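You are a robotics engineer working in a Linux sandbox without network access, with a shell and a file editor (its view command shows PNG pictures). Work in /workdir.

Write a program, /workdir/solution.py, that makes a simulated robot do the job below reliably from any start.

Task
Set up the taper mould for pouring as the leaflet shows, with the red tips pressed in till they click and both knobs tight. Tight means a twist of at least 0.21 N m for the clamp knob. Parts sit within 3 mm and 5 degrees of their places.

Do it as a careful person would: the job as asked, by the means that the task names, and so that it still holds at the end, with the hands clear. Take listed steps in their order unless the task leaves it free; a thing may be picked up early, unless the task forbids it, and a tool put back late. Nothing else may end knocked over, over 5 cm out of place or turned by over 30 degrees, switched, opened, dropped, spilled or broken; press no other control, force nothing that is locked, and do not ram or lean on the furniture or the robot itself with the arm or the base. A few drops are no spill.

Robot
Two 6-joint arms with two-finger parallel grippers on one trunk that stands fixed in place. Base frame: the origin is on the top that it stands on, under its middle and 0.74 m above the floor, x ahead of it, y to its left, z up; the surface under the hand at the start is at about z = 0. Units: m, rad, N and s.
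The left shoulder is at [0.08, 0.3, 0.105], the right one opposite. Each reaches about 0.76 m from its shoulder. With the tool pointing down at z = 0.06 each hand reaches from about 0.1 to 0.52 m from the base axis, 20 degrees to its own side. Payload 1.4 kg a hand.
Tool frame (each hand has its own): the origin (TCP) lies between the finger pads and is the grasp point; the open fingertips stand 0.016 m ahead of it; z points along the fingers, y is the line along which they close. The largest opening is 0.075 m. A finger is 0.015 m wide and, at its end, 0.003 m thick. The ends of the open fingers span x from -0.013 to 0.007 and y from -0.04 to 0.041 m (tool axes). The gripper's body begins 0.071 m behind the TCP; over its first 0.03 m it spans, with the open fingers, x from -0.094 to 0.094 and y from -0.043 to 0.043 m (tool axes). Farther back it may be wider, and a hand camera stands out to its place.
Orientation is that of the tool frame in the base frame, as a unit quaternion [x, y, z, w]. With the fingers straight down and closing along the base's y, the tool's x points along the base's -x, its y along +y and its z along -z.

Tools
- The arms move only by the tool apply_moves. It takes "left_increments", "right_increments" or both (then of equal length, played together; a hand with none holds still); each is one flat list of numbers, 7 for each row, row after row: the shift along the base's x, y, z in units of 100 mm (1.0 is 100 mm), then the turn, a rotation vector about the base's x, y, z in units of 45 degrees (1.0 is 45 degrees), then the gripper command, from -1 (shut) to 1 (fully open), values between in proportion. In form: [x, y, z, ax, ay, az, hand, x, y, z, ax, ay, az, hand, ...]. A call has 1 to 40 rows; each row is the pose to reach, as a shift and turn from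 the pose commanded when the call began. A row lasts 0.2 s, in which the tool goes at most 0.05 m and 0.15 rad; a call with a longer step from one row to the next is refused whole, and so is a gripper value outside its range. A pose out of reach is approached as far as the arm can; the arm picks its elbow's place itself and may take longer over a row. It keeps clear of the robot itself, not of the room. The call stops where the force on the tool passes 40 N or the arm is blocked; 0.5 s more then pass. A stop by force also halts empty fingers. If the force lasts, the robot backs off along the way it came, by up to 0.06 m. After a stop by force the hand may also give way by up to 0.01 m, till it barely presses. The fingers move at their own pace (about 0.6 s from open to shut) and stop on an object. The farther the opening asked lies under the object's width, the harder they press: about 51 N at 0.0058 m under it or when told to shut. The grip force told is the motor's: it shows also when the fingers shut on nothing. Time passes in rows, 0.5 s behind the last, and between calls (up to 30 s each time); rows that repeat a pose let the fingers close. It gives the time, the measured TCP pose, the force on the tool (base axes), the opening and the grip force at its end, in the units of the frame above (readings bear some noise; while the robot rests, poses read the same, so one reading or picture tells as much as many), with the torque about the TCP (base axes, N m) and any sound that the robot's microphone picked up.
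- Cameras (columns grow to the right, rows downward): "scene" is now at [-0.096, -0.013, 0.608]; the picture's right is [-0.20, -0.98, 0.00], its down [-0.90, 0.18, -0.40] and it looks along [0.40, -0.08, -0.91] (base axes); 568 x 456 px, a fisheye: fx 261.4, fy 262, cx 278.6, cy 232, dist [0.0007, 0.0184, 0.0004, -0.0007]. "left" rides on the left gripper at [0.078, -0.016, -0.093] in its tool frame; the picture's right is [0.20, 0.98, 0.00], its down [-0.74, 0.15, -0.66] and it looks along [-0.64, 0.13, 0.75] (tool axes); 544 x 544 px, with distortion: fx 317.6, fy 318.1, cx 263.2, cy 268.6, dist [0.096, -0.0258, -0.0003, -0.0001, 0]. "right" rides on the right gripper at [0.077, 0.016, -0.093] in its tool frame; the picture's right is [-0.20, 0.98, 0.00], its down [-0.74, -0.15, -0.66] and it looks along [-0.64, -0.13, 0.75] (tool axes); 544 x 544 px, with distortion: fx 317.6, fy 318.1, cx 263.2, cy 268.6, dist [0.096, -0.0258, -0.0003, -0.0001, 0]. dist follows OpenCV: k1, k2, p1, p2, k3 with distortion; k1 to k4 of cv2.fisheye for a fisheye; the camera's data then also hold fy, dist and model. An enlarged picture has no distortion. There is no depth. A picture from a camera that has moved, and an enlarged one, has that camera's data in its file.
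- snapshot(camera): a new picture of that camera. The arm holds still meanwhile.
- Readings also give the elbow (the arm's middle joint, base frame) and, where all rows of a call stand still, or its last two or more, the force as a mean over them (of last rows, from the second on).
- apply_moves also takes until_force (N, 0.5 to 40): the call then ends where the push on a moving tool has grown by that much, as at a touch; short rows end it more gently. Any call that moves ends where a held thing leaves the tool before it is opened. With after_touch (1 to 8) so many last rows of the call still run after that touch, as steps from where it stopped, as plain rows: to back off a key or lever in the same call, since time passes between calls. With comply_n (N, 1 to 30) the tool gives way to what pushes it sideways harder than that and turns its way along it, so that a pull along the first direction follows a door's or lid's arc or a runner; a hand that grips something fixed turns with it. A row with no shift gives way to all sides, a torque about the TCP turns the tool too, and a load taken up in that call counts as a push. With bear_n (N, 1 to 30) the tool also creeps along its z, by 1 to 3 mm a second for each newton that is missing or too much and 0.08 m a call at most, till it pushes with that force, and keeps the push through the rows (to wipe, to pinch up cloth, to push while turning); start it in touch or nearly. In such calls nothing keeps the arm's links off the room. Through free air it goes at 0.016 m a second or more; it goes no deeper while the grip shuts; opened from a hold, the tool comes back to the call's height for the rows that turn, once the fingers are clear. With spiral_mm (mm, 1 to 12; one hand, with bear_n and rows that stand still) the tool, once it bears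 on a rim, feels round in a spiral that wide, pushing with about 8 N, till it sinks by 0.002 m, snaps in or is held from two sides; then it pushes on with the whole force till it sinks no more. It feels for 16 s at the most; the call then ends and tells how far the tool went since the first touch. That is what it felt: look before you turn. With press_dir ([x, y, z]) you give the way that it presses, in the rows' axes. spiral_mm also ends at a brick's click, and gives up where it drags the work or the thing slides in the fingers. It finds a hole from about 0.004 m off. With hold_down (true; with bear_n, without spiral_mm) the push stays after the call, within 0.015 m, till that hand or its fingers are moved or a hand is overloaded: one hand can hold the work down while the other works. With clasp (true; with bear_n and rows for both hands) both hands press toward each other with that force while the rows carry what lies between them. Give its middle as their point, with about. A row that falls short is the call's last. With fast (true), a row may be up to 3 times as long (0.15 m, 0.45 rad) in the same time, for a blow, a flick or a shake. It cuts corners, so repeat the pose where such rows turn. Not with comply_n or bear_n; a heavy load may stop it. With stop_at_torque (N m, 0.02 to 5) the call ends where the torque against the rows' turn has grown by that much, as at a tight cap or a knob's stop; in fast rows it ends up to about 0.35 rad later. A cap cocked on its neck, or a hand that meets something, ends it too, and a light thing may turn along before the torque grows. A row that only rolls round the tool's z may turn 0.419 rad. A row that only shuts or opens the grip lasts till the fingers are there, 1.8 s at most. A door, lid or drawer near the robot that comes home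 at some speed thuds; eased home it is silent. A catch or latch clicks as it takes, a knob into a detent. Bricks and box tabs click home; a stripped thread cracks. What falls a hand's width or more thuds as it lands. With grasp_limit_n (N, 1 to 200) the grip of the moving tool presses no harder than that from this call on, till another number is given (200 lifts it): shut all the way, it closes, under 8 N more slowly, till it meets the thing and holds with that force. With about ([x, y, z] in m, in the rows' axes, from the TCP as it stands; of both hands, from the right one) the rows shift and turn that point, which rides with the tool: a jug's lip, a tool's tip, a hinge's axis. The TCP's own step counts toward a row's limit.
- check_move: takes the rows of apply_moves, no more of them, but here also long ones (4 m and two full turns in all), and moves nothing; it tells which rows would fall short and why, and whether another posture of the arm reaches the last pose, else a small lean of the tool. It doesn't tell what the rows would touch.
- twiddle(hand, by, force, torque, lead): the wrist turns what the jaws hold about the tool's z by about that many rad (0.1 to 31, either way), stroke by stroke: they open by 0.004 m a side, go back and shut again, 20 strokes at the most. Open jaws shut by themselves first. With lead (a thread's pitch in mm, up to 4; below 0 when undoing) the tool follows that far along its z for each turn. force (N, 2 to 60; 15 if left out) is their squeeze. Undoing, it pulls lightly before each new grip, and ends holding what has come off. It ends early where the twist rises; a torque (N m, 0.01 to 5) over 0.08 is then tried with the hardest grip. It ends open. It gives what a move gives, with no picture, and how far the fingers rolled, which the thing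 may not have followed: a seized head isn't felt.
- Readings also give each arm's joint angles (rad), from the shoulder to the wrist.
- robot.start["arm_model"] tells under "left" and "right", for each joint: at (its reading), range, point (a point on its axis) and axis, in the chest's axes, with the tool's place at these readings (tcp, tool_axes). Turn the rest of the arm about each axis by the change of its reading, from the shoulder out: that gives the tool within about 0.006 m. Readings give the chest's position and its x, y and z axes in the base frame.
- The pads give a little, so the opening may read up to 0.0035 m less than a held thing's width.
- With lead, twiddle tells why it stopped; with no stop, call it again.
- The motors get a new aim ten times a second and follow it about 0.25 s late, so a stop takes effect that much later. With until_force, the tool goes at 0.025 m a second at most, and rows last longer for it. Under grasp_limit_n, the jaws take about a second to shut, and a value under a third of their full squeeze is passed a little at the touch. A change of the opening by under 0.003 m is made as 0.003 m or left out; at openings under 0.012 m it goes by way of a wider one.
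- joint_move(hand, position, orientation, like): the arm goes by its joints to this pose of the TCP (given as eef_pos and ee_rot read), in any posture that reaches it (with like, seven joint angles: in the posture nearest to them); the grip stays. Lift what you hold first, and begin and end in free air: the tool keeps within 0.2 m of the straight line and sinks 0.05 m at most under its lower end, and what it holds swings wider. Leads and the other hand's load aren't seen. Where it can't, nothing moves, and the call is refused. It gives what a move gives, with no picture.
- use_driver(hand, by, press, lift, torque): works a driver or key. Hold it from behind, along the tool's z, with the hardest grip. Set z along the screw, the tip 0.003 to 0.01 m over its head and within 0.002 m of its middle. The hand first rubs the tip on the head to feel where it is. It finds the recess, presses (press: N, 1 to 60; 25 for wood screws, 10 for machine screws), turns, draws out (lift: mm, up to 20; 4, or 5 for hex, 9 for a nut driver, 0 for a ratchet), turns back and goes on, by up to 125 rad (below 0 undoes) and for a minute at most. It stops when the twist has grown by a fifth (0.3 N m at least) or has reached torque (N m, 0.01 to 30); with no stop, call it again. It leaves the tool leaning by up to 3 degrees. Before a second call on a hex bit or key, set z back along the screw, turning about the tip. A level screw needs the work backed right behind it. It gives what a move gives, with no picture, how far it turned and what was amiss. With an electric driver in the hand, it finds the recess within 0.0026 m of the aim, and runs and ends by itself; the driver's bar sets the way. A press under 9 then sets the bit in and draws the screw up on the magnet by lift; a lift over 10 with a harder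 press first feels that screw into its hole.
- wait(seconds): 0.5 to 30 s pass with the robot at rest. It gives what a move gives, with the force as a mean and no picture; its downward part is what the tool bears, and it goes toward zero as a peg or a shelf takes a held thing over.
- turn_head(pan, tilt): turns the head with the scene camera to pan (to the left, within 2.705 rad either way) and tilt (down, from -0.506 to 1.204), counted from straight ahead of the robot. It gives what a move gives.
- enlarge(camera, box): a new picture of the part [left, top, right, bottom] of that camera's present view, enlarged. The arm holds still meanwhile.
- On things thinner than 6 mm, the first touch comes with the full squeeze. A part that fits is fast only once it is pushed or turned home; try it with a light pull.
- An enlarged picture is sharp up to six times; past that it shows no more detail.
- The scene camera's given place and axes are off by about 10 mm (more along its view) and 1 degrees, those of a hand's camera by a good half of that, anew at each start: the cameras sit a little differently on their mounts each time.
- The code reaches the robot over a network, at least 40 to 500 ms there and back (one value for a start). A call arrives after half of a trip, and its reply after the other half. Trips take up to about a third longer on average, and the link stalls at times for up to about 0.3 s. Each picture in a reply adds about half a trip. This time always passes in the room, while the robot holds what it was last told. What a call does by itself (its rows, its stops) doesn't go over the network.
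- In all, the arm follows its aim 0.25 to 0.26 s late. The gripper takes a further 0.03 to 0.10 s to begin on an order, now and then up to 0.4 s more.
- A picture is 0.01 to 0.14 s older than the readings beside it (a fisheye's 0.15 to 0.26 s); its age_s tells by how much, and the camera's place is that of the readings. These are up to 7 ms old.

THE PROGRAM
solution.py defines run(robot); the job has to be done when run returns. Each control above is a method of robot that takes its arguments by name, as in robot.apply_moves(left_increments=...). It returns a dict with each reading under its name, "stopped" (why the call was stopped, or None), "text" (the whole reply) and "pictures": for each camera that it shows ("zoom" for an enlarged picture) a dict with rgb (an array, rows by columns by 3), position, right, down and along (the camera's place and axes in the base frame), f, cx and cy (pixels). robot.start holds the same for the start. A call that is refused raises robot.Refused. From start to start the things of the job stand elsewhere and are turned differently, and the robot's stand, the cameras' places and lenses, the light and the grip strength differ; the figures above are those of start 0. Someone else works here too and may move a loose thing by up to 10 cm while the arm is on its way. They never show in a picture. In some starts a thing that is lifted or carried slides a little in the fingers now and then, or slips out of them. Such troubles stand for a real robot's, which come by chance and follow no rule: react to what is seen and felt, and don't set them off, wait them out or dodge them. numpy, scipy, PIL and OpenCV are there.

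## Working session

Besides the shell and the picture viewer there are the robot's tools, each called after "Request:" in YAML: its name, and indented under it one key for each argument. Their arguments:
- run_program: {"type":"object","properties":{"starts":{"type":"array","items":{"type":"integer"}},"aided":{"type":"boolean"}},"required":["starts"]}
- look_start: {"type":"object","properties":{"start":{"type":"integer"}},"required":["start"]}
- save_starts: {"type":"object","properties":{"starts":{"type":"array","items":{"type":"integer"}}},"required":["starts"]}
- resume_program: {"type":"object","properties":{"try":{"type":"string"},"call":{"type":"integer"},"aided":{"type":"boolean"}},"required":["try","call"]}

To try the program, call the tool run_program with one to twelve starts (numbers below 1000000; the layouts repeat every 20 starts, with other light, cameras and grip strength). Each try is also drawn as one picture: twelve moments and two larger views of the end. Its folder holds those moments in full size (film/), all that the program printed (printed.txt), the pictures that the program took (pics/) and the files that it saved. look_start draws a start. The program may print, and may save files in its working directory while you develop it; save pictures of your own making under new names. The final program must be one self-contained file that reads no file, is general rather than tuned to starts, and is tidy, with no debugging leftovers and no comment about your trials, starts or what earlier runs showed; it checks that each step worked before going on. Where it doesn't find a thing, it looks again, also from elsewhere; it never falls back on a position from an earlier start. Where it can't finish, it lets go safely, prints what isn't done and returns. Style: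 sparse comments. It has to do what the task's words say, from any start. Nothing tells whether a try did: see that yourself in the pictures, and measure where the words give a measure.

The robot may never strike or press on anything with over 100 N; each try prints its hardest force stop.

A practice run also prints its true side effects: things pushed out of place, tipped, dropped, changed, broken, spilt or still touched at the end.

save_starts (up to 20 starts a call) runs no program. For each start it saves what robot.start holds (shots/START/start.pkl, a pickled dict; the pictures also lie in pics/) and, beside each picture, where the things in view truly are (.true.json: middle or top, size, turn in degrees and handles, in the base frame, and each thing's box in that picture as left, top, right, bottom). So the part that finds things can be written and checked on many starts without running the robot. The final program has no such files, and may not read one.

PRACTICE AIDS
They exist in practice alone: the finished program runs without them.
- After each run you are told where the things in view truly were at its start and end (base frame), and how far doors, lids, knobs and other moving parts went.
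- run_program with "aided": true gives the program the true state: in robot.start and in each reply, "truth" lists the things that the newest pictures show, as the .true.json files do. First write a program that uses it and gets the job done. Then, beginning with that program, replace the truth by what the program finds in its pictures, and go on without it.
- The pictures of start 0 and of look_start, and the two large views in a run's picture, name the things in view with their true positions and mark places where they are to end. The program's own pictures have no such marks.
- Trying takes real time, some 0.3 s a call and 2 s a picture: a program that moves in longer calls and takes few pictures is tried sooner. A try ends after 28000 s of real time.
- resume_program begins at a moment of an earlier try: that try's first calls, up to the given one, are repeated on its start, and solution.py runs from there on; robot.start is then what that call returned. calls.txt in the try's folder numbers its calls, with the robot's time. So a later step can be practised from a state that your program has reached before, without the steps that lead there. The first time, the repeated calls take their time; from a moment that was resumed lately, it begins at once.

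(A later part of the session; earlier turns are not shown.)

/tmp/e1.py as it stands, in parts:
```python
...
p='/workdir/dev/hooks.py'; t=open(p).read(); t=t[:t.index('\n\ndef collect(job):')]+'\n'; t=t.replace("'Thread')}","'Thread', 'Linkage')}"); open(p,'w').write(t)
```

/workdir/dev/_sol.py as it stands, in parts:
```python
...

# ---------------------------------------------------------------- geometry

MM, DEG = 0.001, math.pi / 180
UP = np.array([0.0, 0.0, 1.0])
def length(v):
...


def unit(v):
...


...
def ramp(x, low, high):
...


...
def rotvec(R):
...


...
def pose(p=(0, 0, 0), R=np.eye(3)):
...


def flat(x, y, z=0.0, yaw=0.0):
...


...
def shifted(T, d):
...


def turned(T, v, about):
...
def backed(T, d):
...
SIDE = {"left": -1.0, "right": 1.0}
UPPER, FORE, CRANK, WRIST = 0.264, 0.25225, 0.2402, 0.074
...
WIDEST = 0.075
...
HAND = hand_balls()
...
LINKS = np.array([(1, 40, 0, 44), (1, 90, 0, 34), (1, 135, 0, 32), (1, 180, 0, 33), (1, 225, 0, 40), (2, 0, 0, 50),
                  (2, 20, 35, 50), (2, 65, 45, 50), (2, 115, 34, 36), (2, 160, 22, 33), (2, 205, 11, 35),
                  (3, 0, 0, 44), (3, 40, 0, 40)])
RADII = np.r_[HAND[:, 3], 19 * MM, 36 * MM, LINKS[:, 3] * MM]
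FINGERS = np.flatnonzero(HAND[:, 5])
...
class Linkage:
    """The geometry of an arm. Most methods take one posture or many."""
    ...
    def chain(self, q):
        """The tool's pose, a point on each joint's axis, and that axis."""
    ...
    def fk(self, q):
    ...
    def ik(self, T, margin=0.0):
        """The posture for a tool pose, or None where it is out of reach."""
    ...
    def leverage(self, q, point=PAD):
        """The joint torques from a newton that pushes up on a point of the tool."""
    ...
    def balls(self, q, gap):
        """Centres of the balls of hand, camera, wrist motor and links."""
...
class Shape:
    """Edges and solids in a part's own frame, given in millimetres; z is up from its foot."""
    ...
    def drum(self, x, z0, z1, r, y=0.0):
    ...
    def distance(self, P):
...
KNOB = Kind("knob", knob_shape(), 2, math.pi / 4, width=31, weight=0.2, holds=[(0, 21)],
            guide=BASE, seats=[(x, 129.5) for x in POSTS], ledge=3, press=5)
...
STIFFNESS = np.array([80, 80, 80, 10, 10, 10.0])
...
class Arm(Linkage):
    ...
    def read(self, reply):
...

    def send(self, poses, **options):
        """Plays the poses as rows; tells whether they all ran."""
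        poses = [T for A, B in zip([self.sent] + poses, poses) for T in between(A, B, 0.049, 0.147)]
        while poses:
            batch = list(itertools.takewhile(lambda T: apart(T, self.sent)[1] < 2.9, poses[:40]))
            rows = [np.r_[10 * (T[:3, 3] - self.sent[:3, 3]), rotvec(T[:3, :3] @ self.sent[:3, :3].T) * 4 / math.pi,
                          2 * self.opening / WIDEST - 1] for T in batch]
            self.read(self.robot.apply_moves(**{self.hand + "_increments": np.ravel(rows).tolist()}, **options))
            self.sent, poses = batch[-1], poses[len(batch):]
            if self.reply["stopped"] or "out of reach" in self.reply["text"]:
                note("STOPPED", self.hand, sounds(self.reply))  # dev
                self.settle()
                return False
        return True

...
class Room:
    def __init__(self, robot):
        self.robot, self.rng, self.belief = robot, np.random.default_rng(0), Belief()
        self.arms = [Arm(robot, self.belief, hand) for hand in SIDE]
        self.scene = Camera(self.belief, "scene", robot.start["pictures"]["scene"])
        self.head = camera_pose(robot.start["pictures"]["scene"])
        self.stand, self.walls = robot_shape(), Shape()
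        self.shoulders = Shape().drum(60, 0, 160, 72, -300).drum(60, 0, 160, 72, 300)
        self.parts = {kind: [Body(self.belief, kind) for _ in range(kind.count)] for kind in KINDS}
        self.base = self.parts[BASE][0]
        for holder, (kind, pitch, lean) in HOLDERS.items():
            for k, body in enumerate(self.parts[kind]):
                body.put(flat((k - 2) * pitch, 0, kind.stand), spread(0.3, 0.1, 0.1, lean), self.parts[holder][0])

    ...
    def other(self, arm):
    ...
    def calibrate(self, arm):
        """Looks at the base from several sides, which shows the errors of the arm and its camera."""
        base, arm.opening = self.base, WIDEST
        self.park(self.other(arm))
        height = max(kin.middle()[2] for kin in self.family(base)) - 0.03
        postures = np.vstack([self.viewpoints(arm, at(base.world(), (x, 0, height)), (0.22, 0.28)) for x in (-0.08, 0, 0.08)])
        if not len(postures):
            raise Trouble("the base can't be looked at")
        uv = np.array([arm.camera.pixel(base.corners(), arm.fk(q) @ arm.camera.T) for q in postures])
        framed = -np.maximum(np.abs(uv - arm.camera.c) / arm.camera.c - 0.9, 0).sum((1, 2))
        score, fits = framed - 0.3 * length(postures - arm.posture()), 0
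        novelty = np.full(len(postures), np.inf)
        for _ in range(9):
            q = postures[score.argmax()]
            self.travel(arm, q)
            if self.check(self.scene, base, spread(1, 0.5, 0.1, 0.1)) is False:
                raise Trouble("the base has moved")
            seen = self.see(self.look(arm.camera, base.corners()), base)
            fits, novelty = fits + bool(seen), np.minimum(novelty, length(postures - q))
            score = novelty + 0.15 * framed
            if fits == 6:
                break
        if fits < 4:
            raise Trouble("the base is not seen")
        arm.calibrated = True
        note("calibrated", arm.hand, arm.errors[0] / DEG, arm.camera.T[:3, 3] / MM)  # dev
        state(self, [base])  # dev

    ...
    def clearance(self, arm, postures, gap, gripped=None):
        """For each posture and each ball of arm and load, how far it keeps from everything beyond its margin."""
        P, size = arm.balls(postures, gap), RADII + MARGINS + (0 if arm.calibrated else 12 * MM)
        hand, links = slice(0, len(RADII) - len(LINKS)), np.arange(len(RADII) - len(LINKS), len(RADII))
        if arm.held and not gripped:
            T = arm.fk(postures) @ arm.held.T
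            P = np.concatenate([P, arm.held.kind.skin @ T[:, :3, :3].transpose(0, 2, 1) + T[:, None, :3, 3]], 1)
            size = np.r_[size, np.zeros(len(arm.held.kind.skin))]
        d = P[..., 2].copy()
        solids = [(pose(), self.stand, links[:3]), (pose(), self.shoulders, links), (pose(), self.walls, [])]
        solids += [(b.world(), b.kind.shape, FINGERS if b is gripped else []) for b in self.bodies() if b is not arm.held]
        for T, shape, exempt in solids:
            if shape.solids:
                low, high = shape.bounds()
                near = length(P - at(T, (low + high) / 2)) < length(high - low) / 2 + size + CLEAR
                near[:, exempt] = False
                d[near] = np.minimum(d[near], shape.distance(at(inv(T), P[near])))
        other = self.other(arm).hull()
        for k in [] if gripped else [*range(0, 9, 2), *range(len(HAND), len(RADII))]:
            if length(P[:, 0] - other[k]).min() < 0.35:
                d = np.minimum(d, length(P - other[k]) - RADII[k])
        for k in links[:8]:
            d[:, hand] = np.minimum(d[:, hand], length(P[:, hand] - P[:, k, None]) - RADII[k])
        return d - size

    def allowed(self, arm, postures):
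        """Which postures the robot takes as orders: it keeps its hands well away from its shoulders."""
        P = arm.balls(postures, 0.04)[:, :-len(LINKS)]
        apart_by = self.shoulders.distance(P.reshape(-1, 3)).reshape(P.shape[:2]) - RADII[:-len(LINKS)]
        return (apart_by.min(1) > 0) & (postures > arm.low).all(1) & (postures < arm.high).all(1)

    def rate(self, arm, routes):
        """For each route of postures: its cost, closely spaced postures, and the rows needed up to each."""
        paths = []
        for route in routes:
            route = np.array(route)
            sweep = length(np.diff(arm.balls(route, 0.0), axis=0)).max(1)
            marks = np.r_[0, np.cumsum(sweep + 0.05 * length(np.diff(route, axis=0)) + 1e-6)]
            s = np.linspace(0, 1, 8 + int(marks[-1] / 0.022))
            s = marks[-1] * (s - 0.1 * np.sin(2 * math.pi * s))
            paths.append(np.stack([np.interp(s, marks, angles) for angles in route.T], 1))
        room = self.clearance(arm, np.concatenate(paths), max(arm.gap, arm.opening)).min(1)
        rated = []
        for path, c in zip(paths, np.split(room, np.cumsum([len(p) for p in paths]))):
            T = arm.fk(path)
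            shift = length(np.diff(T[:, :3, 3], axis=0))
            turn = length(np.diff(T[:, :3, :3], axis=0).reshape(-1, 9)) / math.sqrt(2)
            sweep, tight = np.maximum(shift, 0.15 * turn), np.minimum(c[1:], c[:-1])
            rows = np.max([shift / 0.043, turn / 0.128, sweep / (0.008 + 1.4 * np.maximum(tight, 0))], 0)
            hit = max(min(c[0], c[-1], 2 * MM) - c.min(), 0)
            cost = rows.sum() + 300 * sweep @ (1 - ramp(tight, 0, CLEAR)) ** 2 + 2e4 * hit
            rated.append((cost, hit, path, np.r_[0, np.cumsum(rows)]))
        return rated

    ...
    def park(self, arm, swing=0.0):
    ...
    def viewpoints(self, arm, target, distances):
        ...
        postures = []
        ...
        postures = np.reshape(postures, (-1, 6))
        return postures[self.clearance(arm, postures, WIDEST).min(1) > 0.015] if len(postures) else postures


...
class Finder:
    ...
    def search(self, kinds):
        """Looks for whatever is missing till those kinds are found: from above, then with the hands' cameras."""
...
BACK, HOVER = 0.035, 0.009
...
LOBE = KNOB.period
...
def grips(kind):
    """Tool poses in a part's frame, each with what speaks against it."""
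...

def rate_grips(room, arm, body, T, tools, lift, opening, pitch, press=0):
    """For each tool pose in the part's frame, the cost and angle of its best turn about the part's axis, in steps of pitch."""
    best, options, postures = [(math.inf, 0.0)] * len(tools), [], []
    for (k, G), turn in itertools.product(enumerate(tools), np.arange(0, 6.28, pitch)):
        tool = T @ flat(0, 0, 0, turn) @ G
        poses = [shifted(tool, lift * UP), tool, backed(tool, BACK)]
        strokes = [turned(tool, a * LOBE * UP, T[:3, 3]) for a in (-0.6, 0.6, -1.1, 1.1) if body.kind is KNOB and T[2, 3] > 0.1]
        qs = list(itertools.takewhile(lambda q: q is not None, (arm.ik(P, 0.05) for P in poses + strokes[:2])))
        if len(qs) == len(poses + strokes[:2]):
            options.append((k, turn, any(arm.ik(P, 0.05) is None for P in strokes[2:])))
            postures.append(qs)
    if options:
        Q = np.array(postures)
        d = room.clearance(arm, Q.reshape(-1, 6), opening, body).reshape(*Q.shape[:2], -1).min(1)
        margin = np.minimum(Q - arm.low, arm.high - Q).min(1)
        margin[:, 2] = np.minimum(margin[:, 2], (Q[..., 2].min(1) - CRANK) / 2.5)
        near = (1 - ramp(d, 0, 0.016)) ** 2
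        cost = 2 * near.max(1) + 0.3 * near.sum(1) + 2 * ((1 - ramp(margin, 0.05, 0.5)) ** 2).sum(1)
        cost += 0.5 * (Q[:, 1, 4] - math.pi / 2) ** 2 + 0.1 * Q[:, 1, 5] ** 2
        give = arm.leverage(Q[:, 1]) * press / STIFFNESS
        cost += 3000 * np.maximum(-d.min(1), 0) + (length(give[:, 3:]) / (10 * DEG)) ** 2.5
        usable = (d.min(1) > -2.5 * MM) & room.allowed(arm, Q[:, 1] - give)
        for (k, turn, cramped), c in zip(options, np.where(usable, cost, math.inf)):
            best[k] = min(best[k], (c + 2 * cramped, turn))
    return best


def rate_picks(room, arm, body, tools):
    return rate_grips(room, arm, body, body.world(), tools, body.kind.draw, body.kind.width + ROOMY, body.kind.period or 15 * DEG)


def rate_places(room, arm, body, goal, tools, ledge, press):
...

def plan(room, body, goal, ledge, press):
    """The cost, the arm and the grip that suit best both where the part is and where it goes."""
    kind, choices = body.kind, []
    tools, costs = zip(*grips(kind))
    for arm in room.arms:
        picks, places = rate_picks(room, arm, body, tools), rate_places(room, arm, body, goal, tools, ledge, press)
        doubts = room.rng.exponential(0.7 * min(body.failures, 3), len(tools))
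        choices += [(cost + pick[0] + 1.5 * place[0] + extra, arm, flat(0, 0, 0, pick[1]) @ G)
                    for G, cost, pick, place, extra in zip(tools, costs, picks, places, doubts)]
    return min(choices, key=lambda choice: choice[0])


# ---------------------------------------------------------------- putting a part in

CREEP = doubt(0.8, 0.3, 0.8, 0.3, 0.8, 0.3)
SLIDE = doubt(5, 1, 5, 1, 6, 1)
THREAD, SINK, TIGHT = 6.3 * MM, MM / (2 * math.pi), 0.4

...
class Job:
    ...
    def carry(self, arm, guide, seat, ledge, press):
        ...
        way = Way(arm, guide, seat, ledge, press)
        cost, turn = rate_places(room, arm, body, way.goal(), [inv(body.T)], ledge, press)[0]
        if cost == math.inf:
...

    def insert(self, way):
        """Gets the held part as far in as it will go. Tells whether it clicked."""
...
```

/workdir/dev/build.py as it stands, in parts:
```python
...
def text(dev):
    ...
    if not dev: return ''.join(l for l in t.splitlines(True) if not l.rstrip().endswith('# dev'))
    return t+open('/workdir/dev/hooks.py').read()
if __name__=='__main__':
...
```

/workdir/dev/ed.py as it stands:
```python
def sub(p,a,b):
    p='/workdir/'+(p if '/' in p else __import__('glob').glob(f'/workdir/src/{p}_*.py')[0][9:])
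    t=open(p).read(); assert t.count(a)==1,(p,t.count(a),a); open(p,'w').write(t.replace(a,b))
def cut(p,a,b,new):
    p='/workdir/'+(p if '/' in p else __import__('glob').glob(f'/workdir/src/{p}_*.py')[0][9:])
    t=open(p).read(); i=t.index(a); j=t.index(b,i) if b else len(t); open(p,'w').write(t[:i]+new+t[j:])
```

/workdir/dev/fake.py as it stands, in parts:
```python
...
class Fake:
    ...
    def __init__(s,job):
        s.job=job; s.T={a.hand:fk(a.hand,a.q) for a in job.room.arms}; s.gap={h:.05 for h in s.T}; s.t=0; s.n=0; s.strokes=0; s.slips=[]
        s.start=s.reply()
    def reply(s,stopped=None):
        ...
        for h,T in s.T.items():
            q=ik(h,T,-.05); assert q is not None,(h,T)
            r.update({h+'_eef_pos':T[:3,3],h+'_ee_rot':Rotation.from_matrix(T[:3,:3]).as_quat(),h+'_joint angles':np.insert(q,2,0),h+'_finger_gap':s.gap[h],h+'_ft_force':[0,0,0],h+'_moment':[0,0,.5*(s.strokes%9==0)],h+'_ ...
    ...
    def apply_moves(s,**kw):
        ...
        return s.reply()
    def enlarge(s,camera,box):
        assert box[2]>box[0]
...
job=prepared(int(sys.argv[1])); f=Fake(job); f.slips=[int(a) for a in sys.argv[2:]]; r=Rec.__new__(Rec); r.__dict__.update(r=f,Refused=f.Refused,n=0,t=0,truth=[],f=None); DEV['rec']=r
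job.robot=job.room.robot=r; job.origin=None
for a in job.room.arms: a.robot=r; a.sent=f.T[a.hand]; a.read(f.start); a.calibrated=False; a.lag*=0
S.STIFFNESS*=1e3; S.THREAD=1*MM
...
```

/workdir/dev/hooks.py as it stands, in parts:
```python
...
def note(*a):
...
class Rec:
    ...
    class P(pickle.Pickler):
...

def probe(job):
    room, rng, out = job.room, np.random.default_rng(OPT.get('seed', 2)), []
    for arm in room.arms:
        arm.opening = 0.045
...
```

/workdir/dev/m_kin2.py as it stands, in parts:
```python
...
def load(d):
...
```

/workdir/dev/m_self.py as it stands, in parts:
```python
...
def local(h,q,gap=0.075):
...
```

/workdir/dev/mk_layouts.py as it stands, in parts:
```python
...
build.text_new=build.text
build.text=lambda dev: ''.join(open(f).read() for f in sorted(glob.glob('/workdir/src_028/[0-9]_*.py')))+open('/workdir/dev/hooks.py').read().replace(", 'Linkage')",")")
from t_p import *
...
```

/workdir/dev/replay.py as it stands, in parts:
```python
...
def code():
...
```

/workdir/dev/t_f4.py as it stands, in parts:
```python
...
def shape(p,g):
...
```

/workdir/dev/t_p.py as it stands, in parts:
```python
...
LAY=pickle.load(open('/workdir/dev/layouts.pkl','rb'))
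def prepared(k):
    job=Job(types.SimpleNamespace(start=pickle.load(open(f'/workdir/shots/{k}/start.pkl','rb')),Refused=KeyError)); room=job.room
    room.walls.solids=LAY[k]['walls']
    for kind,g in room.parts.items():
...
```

Request:
run_program:
  starts: [14]
  aided: true

```text
start 14: the program ran to its end; ended at 60 s after 702 calls; force stops 0; side effects: none; picture: runs/031_start14/film.png
truly, at the start (base frame, m): mould base middle [0.318, 0.047, 0.068], turned -84.0 degrees; mould tube middle [0.392, 0.48, 0.06], turned -90.0 degrees; wick pin middle [0.362, -0.198, 0.085], turned -88.0 degrees; mould tube middle [0.392, 0.432, 0.06], turned -90.0 degrees; wick pin middle [0.363, -0.243, 0.085], turned -88.0 degrees; mould tube middle [0.392, 0.384, 0.06], turned -90.0 degrees; wick pin middle [0.364, -0.288, 0.085], turned -88.0 degrees; mould tube middle [0.392, 0.336, 0.06], turned -90.0 degrees; wick pin middle [0.366, -0.332, 0.085], turned -88.0 degrees; mould tube middle [0.391, 0.288, 0.06], turned -90.0 degrees; wick pin middle [0.367, -0.377, 0.085], turned -88.0 degrees; tube brace middle [0.483, -0.175, 0.017], turned -94.0 degrees; pouring trough middle [0.491, 0.226, 0.014], turned -89.0 degrees; wick bridge middle [0.408, 0.052, 0.006], turned -90.0 degrees; mould tip middle [0.293, 0.309, 0.012], turned 172.0 degrees; mould tip middle [0.201, 0.367, 0.012], turned 1.0 degrees
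truly, at the end (base frame, m): mould base middle [0.318, 0.047, 0.068], turned -84.0 degrees; mould tube middle [0.392, 0.48, 0.06], turned -90.0 degrees; wick pin middle [0.362, -0.198, 0.085], turned -88.0 degrees; mould tube middle [0.392, 0.432, 0.06], turned -90.0 degrees; wick pin middle [0.363, -0.243, 0.085], turned -88.0 degrees; mould tube middle [0.392, 0.384, 0.06], turned -90.0 degrees; wick pin middle [0.364, -0.288, 0.085], turned -88.0 degrees; mould tube middle [0.392, 0.336, 0.06], turned -90.0 degrees; wick pin middle [0.366, -0.332, 0.085], turned -88.0 degrees; mould tube middle [0.391, 0.288, 0.06], turned -90.0 degrees; wick pin middle [0.367, -0.377, 0.085], turned -88.0 degrees; tube brace middle [0.483, -0.175, 0.017], turned -94.0 degrees; pouring trough middle [0.491, 0.226, 0.014], turned -89.0 degrees; wick bridge middle [0.408, 0.052, 0.006], turned -90.0 degrees; mould tip middle [0.293, 0.309, 0.012], turned 172.0 degrees; mould tip middle [0.328, 0.504, 0.012], turned -122.0 degrees
```

```bash
cd /workdir && sed -i '/^if __name__/,$d' dev/m_self.py && cat >> dev/m_self.py <<'EOF'
from scipy.optimize import least_squares
o=pickle.load(open('/workdir/runs/031_start14/probe.pkl','rb')); H=[];F=[]
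for h,Q,r in o:
    m=re.search(r'\(row (\d+): ([^;]*);',r['text']); k=int(m[1])-1 if m else len(Q)
    if m and 'body' in m[2] and k>11: H.append(local(h,Q[k-1],0.045))
    elif not m: F.append(local(h,Q[-1],0.045))
H,F=np.array(H),np.array(F); print(H.shape,F.shape,len(o))
G=np.zeros(nh,int); G[:6]=0; G[6:9]=1; G[9:12]=2; G[72]=3; G[73]=4; G[FINGERS]=5+(HAND[FINGERS,2]<-0.005)+(HAND[FINGERS,2]<-0.035)
def dist(X,p,full=False):
    a,h,b,c,z,x=p[:6]*MM; e=p[6:][G]*MM
    d=np.stack([length(X[...,:2])-a,X[...,2]-h],-1); dA=length(np.maximum(d,0))+np.minimum(d.max(-1),0)
    d=np.stack([length(X[...,[0,2]]-[x,z])-b,np.abs(X[...,1])-c],-1); dB=length(np.maximum(d,0))+np.minimum(d.max(-1),0)
    D=np.minimum(dA,dB)-RADII[:nh]-e
    return (D.min(1),D.argmin(1)) if full else D.min(1)
p0=np.r_[40,80,35,40,105,20,[20]*8].astype(float)
r=least_squares(lambda p:np.r_[dist(H,p)/MM,np.minimum(dist(F,p)/MM,0) if len(F) else [],0.1*(p-p0)],p0,loss='soft_l1',f_scale=3)
print(r.x.round(1)); d,k=dist(H,r.x,True); print(np.percentile(d/MM,[0,2,10,25,50,75,90,98,100]))
for g in range(8): 
    m=G[k]==g
    if m.any(): print(g,m.sum(),np.percentile(d[m]/MM,[0,10,50,90,100]))
sh=Shape().drum(0,0,160,72); D=(sh.distance(H.reshape(-1,3)).reshape(H.shape[:2])-RADII[:nh]); d,k=D.min(1),D.argmin(1)
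for g in range(8):
    m=G[k]==g
    if m.any(): print('drum72',g,m.sum(),np.percentile(d[m]/MM,[0,10,50,90,100]))
z=H[np.arange(len(H)),k,2]
for lo in range(0,200,25):
    m=(z>lo*MM)&(z<(lo+25)*MM)
    if m.any(): print('z',lo,m.sum(),np.percentile(d[m]/MM,[0,10,50,90,100]))
EOF
python3 dev/m_self.py
```

```text
(8077, 74, 3) (626, 74, 3)
(605, 74, 3) (36, 74, 3) 700
[ 22.9 110.   37.7   1.7 100.7  -0.   35.1  32.   20.7  31.   20.   29.7  20.   27. ]
[-19.88  -9.04  -5.04  -2.53  -0.07   2.78  10.23  21.01  33.95]
0 246 [-10.48  -4.9   -0.13  10.21  21.01]
1 18 [-9.36 -7.39  2.01 25.55 31.93]
2 1 [-0.1 -0.1 -0.1 -0.1 -0.1]
3 231 [-19.88  -6.06   0.18   9.04  33.95]
5 46 [-2.82 -2.43 -0.23  6.65 18.03]
7 63 [-4.66 -2.53 -0.04  2.99 22.73]
drum72 0 39 [-18.9  -13.73  -4.4    5.64  14.93]
drum72 1 21 [-29.45 -26.68 -14.6   -0.27   5.5 ]
drum72 2 22 [-26.31 -23.67 -17.63   0.46  10.77]
drum72 3 252 [-36.17 -25.05 -13.82  -1.24  14.36]
drum72 5 17 [-13.11 -12.37  -4.96   7.85   9.39]
drum72 6 21 [-26.01 -20.94 -10.92  -6.79  14.2 ]
drum72 7 233 [-28.42 -17.37  -5.09   3.19  14.48]
z 0 9 [-30.82 -28.87 -21.47   0.1   12.1 ]
z 25 20 [-31.26 -30.01 -11.53   6.71  14.11]
z 50 100 [-25.47 -15.23  -5.39   6.02  14.48]
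z 75 135 [-21.11 -11.29  -3.33   5.59  14.93]
z 100 124 [-23.45 -18.07  -7.44   0.35  12.01]
z 125 138 [-36.17 -26.48 -17.9   -9.31  11.24]
z 150 67 [-29.45 -23.2  -16.16  -6.85   3.21]
z 175 10 [-12.45 -10.98   1.85   4.39   4.51]
```

```bash
cd /workdir && cat > dev/m_self2.py <<'EOF'
import sys,pickle,re,glob; sys.path.insert(0,'/workdir/dev')
import build
exec(build.text(True))
from scipy.optimize import least_squares
L={h:Linkage(h) for h in SIDE}
o=pickle.load(open('/workdir/runs/031_start14/probe.pkl','rb')); H=[];S=[]
for h,Q,r in o:
    m=re.search(r'\(row (\d+): ([^;]*);',r['text']); k=int(m[1])-1 if m else len(Q)
    if m and 'body' in m[2] and k>11: 
        q=Q[k-1].copy(); a=L[h]; q[0]=0; T,P,ax=a.chain(q); T[:3,3]-=a.mount[:3,3]*[1,1,0]; H.append(T); S.append((a.side,*Q[k-1],*unit(P[2]-P[1])))
H,S=np.array(H),np.array(S); rng=np.random.default_rng(0)
def seg(X,A,B):
    t=np.clip(((X-A)*(B-A)).sum(-1)/((B-A)**2).sum(-1),0,1); return length(X-A-t[...,None]*(B-A))
def dist(p,K,mirror,full=False):
    B=p[7:].reshape(K,4)*MM; C=np.repeat(B[None,:,:3],len(H),0); 
    if mirror: C[...,1]*=S[:,:1]
    X=np.einsum('nij,nkj->nki',H[:,:3,:3],C)+H[:,None,:3,3]; p=p*MM
    j2=np.array([0.02,0,0.105])
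    d=np.stack([seg(X,np.array([0,0,p[0]]),np.array([p[6],0,p[1]]))-0.05,seg(X,j2+p[2]*S[:,None,7:],j2+0.26*S[:,None,7:])-p[3],length(X-[p[4],0,0.105])-p[5]],-1)-B[:,3,None]
    return d.reshape(len(H),-1).argmin(1) if full else d.min((1,2))
for mirror in(0,1):
 for K in(3,5,7):
  best=None
  for t in range(6):
    B=np.array([(85,16*mirror,-103,30),(-40,0,-70,60),(0,0,-10,35),(-80,25,-70,40),(-80,-25,-70,40),(0,30,-60,40),(0,-30,-60,40)][:K],float)+rng.normal(size=(K,4))*6*(t>0)
    p0=np.r_[0,105,40,40,20,40,0,B.ravel()]
    r=least_squares(lambda p:np.r_[dist(p,K,mirror)/MM,0.02*(p-p0)],p0,loss='soft_l1',f_scale=2,max_nfev=60)
    if best is None or r.cost<best.cost: best=r
  print(mirror,K,'%.0f'%best.cost,np.percentile(dist(best.x,K,mirror)/MM,[0,2,10,50,90,98,100]),best.x[:7].round(),best.x[7:].reshape(K,4).round().tolist(),np.bincount(dist(best.x,K,mirror,True),minlength=3*K).reshape(K,3).tolist())
EOF
timeout 500 python3 dev/m_self2.py
```

```text
0 3 5759 [-31.54 -17.49  -9.63  -0.01  12.04  19.36  31.43] [-383. -348.   60. -309.   49. -308. -117.] [[76.0, 7.0, -99.0, 361.0], [-24.0, -0.0, -61.0, 383.0], [-18.0, -1.0, -0.0, 364.0]] [[30, 21, 190], [0, 0, 289], [37, 0, 38]]
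0 5 5855 [-31.57 -16.59  -8.88   0.03  12.91  21.03  31.58] [ -96.   -0.   58.  -42.   51.  -43. -151.] [[74.0, 6.0, -98.0, 95.0], [-19.0, -0.0, -63.0, 113.0], [-20.0, -0.0, -9.0, 99.0], [-81.0, 25.0, -63.0, 63.0], [-56.0, -0.0, -62.0, 111.0]] [[30, 20, 194], [0, 0, 268], [5, 0, 56], [0, 0, 0], [0, 0, 32]]
0 7 909 [-9.46 -3.18 -1.2  -0.1   1.96  8.53 23.73] [-488.  199.  260.  253.   18.   38.   90.] [[-45.0, -0.0, -240.0, -2.0], [-53.0, -9.0, -153.0, -32.0], [-27.0, -2.0, 13.0, -26.0], [-83.0, 40.0, -68.0, -47.0], [-64.0, 2.0, -51.0, -27.0], [-37.0, 15.0, -143.0, -38.0], [-26.0, -14.0, -126.0, -41.0]] [[11, 510, 0], [47, 0, 0], [2, 0, 0], [0, 0, 0], [0, 0, 0], [29, 0, 0], [6, 0, 0]]
1 3 3911 [-18.6   -9.83  -6.11   0.01   8.35  19.03  35.5 ] [-20. 145.  13.  39.  17.  43. -57.] [[81.0, 18.0, -115.0, 25.0], [-23.0, 0.0, -66.0, 61.0], [-17.0, 0.0, 14.0, 41.0]] [[18, 93, 132], [0, 0, 331], [1, 0, 30]]
1 5 3763 [-19.16 -10.33  -5.77   0.03   8.63  19.81  35.63] [-18.  97.   7.  38.  17.  42. -44.] [[81.0, 18.0, -114.0, 26.0], [-19.0, 0.0, -66.0, 60.0], [-16.0, -0.0, 13.0, 42.0], [-59.0, 2.0, -74.0, 58.0], [-73.0, -10.0, -62.0, 48.0]] [[19, 89, 133], [0, 0, 306], [0, 0, 30], [0, 0, 22], [0, 0, 6]]
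1 7 3090 [-19.49  -8.28  -4.37  -0.05   7.54  18.12  33.59] [-74. 138.   8.  75.  19.  71.  31.] [[78.0, 18.0, -121.0, -7.0], [-45.0, 9.0, -126.0, 22.0], [5.0, -25.0, -7.0, -20.0], [-58.0, 1.0, -73.0, 25.0], [-48.0, -26.0, -69.0, 1.0], [-7.0, 23.0, -66.0, 4.0], [-7.0, -35.0, -68.0, -6.0]] [[19, 192, 41], [3, 26, 7], [0, 19, 5], [1, 16, 4], [2, 10, 15], [13, 67, 28], [14, 73, 50]]
```

```bash
cd /workdir && cat > /tmp/e4.py <<'EOF'
import sys; sys.path.insert(0,'/workdir/dev')
from ed import *
sub('5','''        self.shoulders = Shape().drum(60, 0, 160, 72, -300).drum(60, 0, 160, 72, 300)
''','''        self.shoulders, self.barred = Shape().drum(60, 0, 160, 88, -300).drum(60, 0, 160, 88, 300), {arm: [] for arm in self.arms}
''')
sub('5','(pose(), self.shoulders, links), ','')
cut('5','    def allowed(self','    def rate(self','''    def risk(self, arm, postures):
        """How likely the robot is to bar each posture; it keeps its hands well away from its shoulders."""
        P = arm.ideal.balls(postures - arm.errors[0], 0.045)[:, :-len(LINKS)]
        depth = RADII[:-len(LINKS)] - self.shoulders.distance(P.reshape(-1, 3)).reshape(P.shape[:2])
        barred = ((postures < arm.low) | (postures > arm.high)).any(1)
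        for q in self.barred[arm]:
            barred |= length(postures - q) < 0.12
        return np.where(barred, math.inf, ramp(depth.max(1), 0, 0.045))

    def allows(self, arm, postures):
        """Asks the robot about the risky ones, a little nearer to the shoulder, and remembers a no."""
        for q in postures[self.risk(arm, postures) > 0]:
            self.park(self.other(arm))
            T = arm.ideal.fk(q - arm.errors[0])
            rows = arm.rows([shifted(T, 4 * MM * unit(arm.mount[:3, 3] - T[:3, 3]))], 0.047)
            if "no clear posture" in self.robot.check_move(**rows)["text"]:
                note("barred", arm.hand, q, self.risk(arm, q[None]))  # dev
                self.barred[arm].append(q)
                return False
        return True

''')
sub('5','''        return postures[self.clearance(arm, postures, WIDEST).min(1) > 0.015] if len(postures) else postures''',
'''        if not len(postures):
            return postures
        return postures[(self.clearance(arm, postures, WIDEST).min(1) > 0.015) & (self.risk(arm, postures) == 0)]''')
sub('4','''            rows = [np.r_[10 * (T[:3, 3] - self.sent[:3, 3]), rotvec(T[:3, :3] @ self.sent[:3, :3].T) * 4 / math.pi,
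                          2 * self.opening / WIDEST - 1] for T in batch]
            self.read(self.robot.apply_moves(**{self.hand + "_increments": np.ravel(rows).tolist()}, **options))
''','''            self.read(self.robot.apply_moves(**self.rows(batch, self.opening), **options))
''')
sub('4','''    def send(self''','''    def rows(self, poses, opening):
        rows = [np.r_[10 * (T[:3, 3] - self.sent[:3, 3]), rotvec(T[:3, :3] @ self.sent[:3, :3].T) * 4 / math.pi,
                      2 * opening / WIDEST - 1] for T in poses]
        return {self.hand + "_increments": np.ravel(rows).tolist()}

    def send(self''')
cut('7','def rate_grips(','def rate_picks','''def rate_grips(room, arm, body, T, tools, lift, opening, pitch, press=0):
    """For each tool pose in the part's frame, its best turn about the part's axis: the cost, the angle and the postures."""
    best, options, postures = [(math.inf, 0.0, [])] * len(tools), [], []
    for (k, G), turn in itertools.product(enumerate(tools), np.arange(0, 6.28, pitch)):
        tool = T @ flat(0, 0, 0, turn) @ G
        poses = [shifted(tool, lift * UP), tool, backed(tool, BACK)]
        strokes = [turned(tool, a * LOBE * UP, T[:3, 3]) for a in (-0.6, 0.6, -1.1, 1.1) if body.kind is KNOB and T[2, 3] > 0.1]
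        qs = list(itertools.takewhile(lambda q: q is not None, (arm.ik(P, 0.04) for P in poses + strokes[:2])))
        if len(qs) == len(poses + strokes[:2]):
            options.append((k, turn, any(arm.ik(P, 0.04) is None for P in strokes[2:])))
            postures.append(qs)
    if not options:
        return best
    Q = np.array(postures)
    d = room.clearance(arm, Q.reshape(-1, 6), opening, body).reshape(*Q.shape[:2], -1).min(1)
    margin = np.minimum(Q - arm.low, arm.high - Q).min(1)
    margin[:, 2] = np.minimum(margin[:, 2], (Q[..., 2].min(1) - CRANK) / 2.5)
    near, give = (1 - ramp(d, 0, 0.016)) ** 2, arm.leverage(Q[:, 1:2]) * press / STIFFNESS
    cost = 2 * near.max(1) + 0.3 * near.sum(1) + 3000 * np.maximum(-d.min(1), 0)
    cost += 2 * ((1 - ramp(margin, 0.04, 0.5)) ** 2).sum(1) + 0.5 * (Q[:, 1, 4] - math.pi / 2) ** 2 + 0.1 * Q[:, 1, 5] ** 2
    cost += (length(give[:, 0, 3:]) / (10 * DEG)) ** 2.5
    Q = np.concatenate([Q, Q[:, 1:2] - give], 1)
    cost += 6 * room.risk(arm, Q.reshape(-1, 6)).reshape(Q.shape[:2]).max(1)
    for (k, turn, cramped), c, qs in zip(options, np.where(d.min(1) > -2.5 * MM, cost, math.inf), Q):
        if c + 2 * cramped < best[k][0]:
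            best[k] = c + 2 * cramped, turn, qs
    return best


''')
cut('7','def plan(room','# ------','''def plan(room, body, goal, ledge, press):
    """The cost, the arm and the grip that suit best both where the part is and where it goes."""
    tools, costs = zip(*grips(body.kind))
    for _ in range(12):
        choices = []
        for arm in room.arms:
            picks, places = rate_picks(room, arm, body, tools), rate_places(room, arm, body, goal, tools, ledge, press)
            whims = room.rng.exponential(0.7 * min(body.failures, 3), len(tools))
            choices += [(cost + pick[0] + 1.5 * place[0] + whim, arm, flat(0, 0, 0, pick[1]) @ G, [*pick[2], *place[2]])
                        for G, cost, pick, place, whim in zip(tools, costs, picks, places, whims)]
        cost, arm, G, postures = min(choices, key=lambda choice: choice[0])
        if cost == math.inf or room.allows(arm, np.array(postures)):
            return cost, arm, G
    return math.inf, arm, G


''')
sub('7','cost, turn = rate_places(','cost, turn, _ = rate_places(')
p='/workdir/dev/hooks.py'; t=open(p).read(); t=t[:t.index('\n\ndef probe(job):')]+'\n'; open(p,'w').write(t)
sub('dev/t_p.py','Refused=KeyError)','Refused=KeyError,check_move=lambda **k:dict(text=""))')
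sub('dev/t_p.py','room.walls.solids=LAY','room.park=lambda *a:0; room.walls.solids=LAY')
EOF
python3 /tmp/e4.py; cd dev; python3 -c "import replay; replay.code()"; python3 t_p.py 0 13 19 10 & sleep 1; python3 t_p.py 17 3 5 1; wait
```

```text
17 TIP l0 l0 l10 l10 <13> RELAY[tip l [ 0.16 -0.12]] r10 BRA r10@-60(9) TUB l20 l20 l20 l20 l20 TRO l20@40 KNO r38 r30 BRI r38@30(8) PIN r54(7) r54(7) r54(6) r54(6) r54(6) 19s
0 TIP l20 <8> RELAY[tip l [0.24 0.04]] r20 r10 r10 r10 BRA r10@-90 TUB l30 r30 r30 r30 r30 TRO l38@40 KNO r30 r38 BRI l38@90(8) PIN r54(8) r63(8) r63(11) r46(12) r46(12) 20s
3 TIP l20 l10 l10 l10 r10 BRA l20@60(10) TUB l20 l20 l20 l20 l30 TRO l30@0 KNO l46 l38 BRI r38@-90(8) PIN l54(7) l54(8) r63(7) r63(7) r63(6) 10s
13 TIP l20 l10 l10 l10 l30(6) BRA r30@30 TUB l20 l20 l20 l20 l30 TRO l30@0 KNO l30 RELAY[knob r [ 0.28 -0.2 ]] r30 BRI r30@-30(8) PIN r63(7) r54(7) r54(6) r54(6) r54(6) 18s
19 TIP l20 l10 l10 l10 l10 BRA l30@-90 TUB l30 l30 l20 l20 l20 TRO l30@60 KNO l20 l30 BRI l20@90(11) PIN l54(8) l54(8) l54(8) l54(8) l54(8) 8s
5 TIP r10 <12> RELAY[tip l [ 0.2  -0.12]] r10 r10 r10 r0 BRA r20@-90 TUB l30 r38 r38 r30 r30 TRO l38@60 KNO r20 r30 BRI l38@90(8) PIN r46(8) r54(7) r54(8) r63(8) r63(9) 18s
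1 TIP l10 l10 r10 r10 r10 BRA r30@90 TUB l20 l20 l30 l30 r46 TRO l30@0 KNO l38 r30 BRI l46@90(13) PIN r54(7) r54(7) r54(6) r54(7) r54(7) 10s
10 TIP l10 l20 l10 l10 l10 BRA l30@-90 TUB l20 l20 l20 l20 l20 TRO l10@60 KNO l10(7) r30 BRI RELAY[bridge l [0.16 0.28]] r46@-90(9) PIN l63(10) l46(12) l63(10) l63(8) r63(8) 22s
```

```bash
cd /workdir && python3 - <<'EOF'
import sys; sys.path.insert(0,'/workdir/dev')
from ed import *
sub('dev/fake.py','s.T={a.hand:fk(a.hand,a.q) for a','s.T={a.hand:a.ideal.fk(a.q) for a')
sub('dev/fake.py','q=ik(h,T,-.05)','q=Linkage(h).ik(T,-.05)')
sub('dev/fake.py','    def enlarge','    def check_move(s,**kw): return dict(text="")\n    def enlarge')
sub('dev/fake.py','job.origin=None','del job.room.park')
sub('dev/fake.py','a.calibrated=False; ','a.calibrated=True; ')
EOF
cd dev; timeout 500 python3 fake.py 14 2>&1 | tail -20; grep -c . ../rp/notes.txt; grep "TROUBLE" ../rp/notes.txt | head
```

```text
The mould is set up.
635 calls 744.0000000000003 s cpu 20.217658758163452
422
```

```bash
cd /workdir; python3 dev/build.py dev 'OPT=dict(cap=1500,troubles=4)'
```

```text
2039 lines
```

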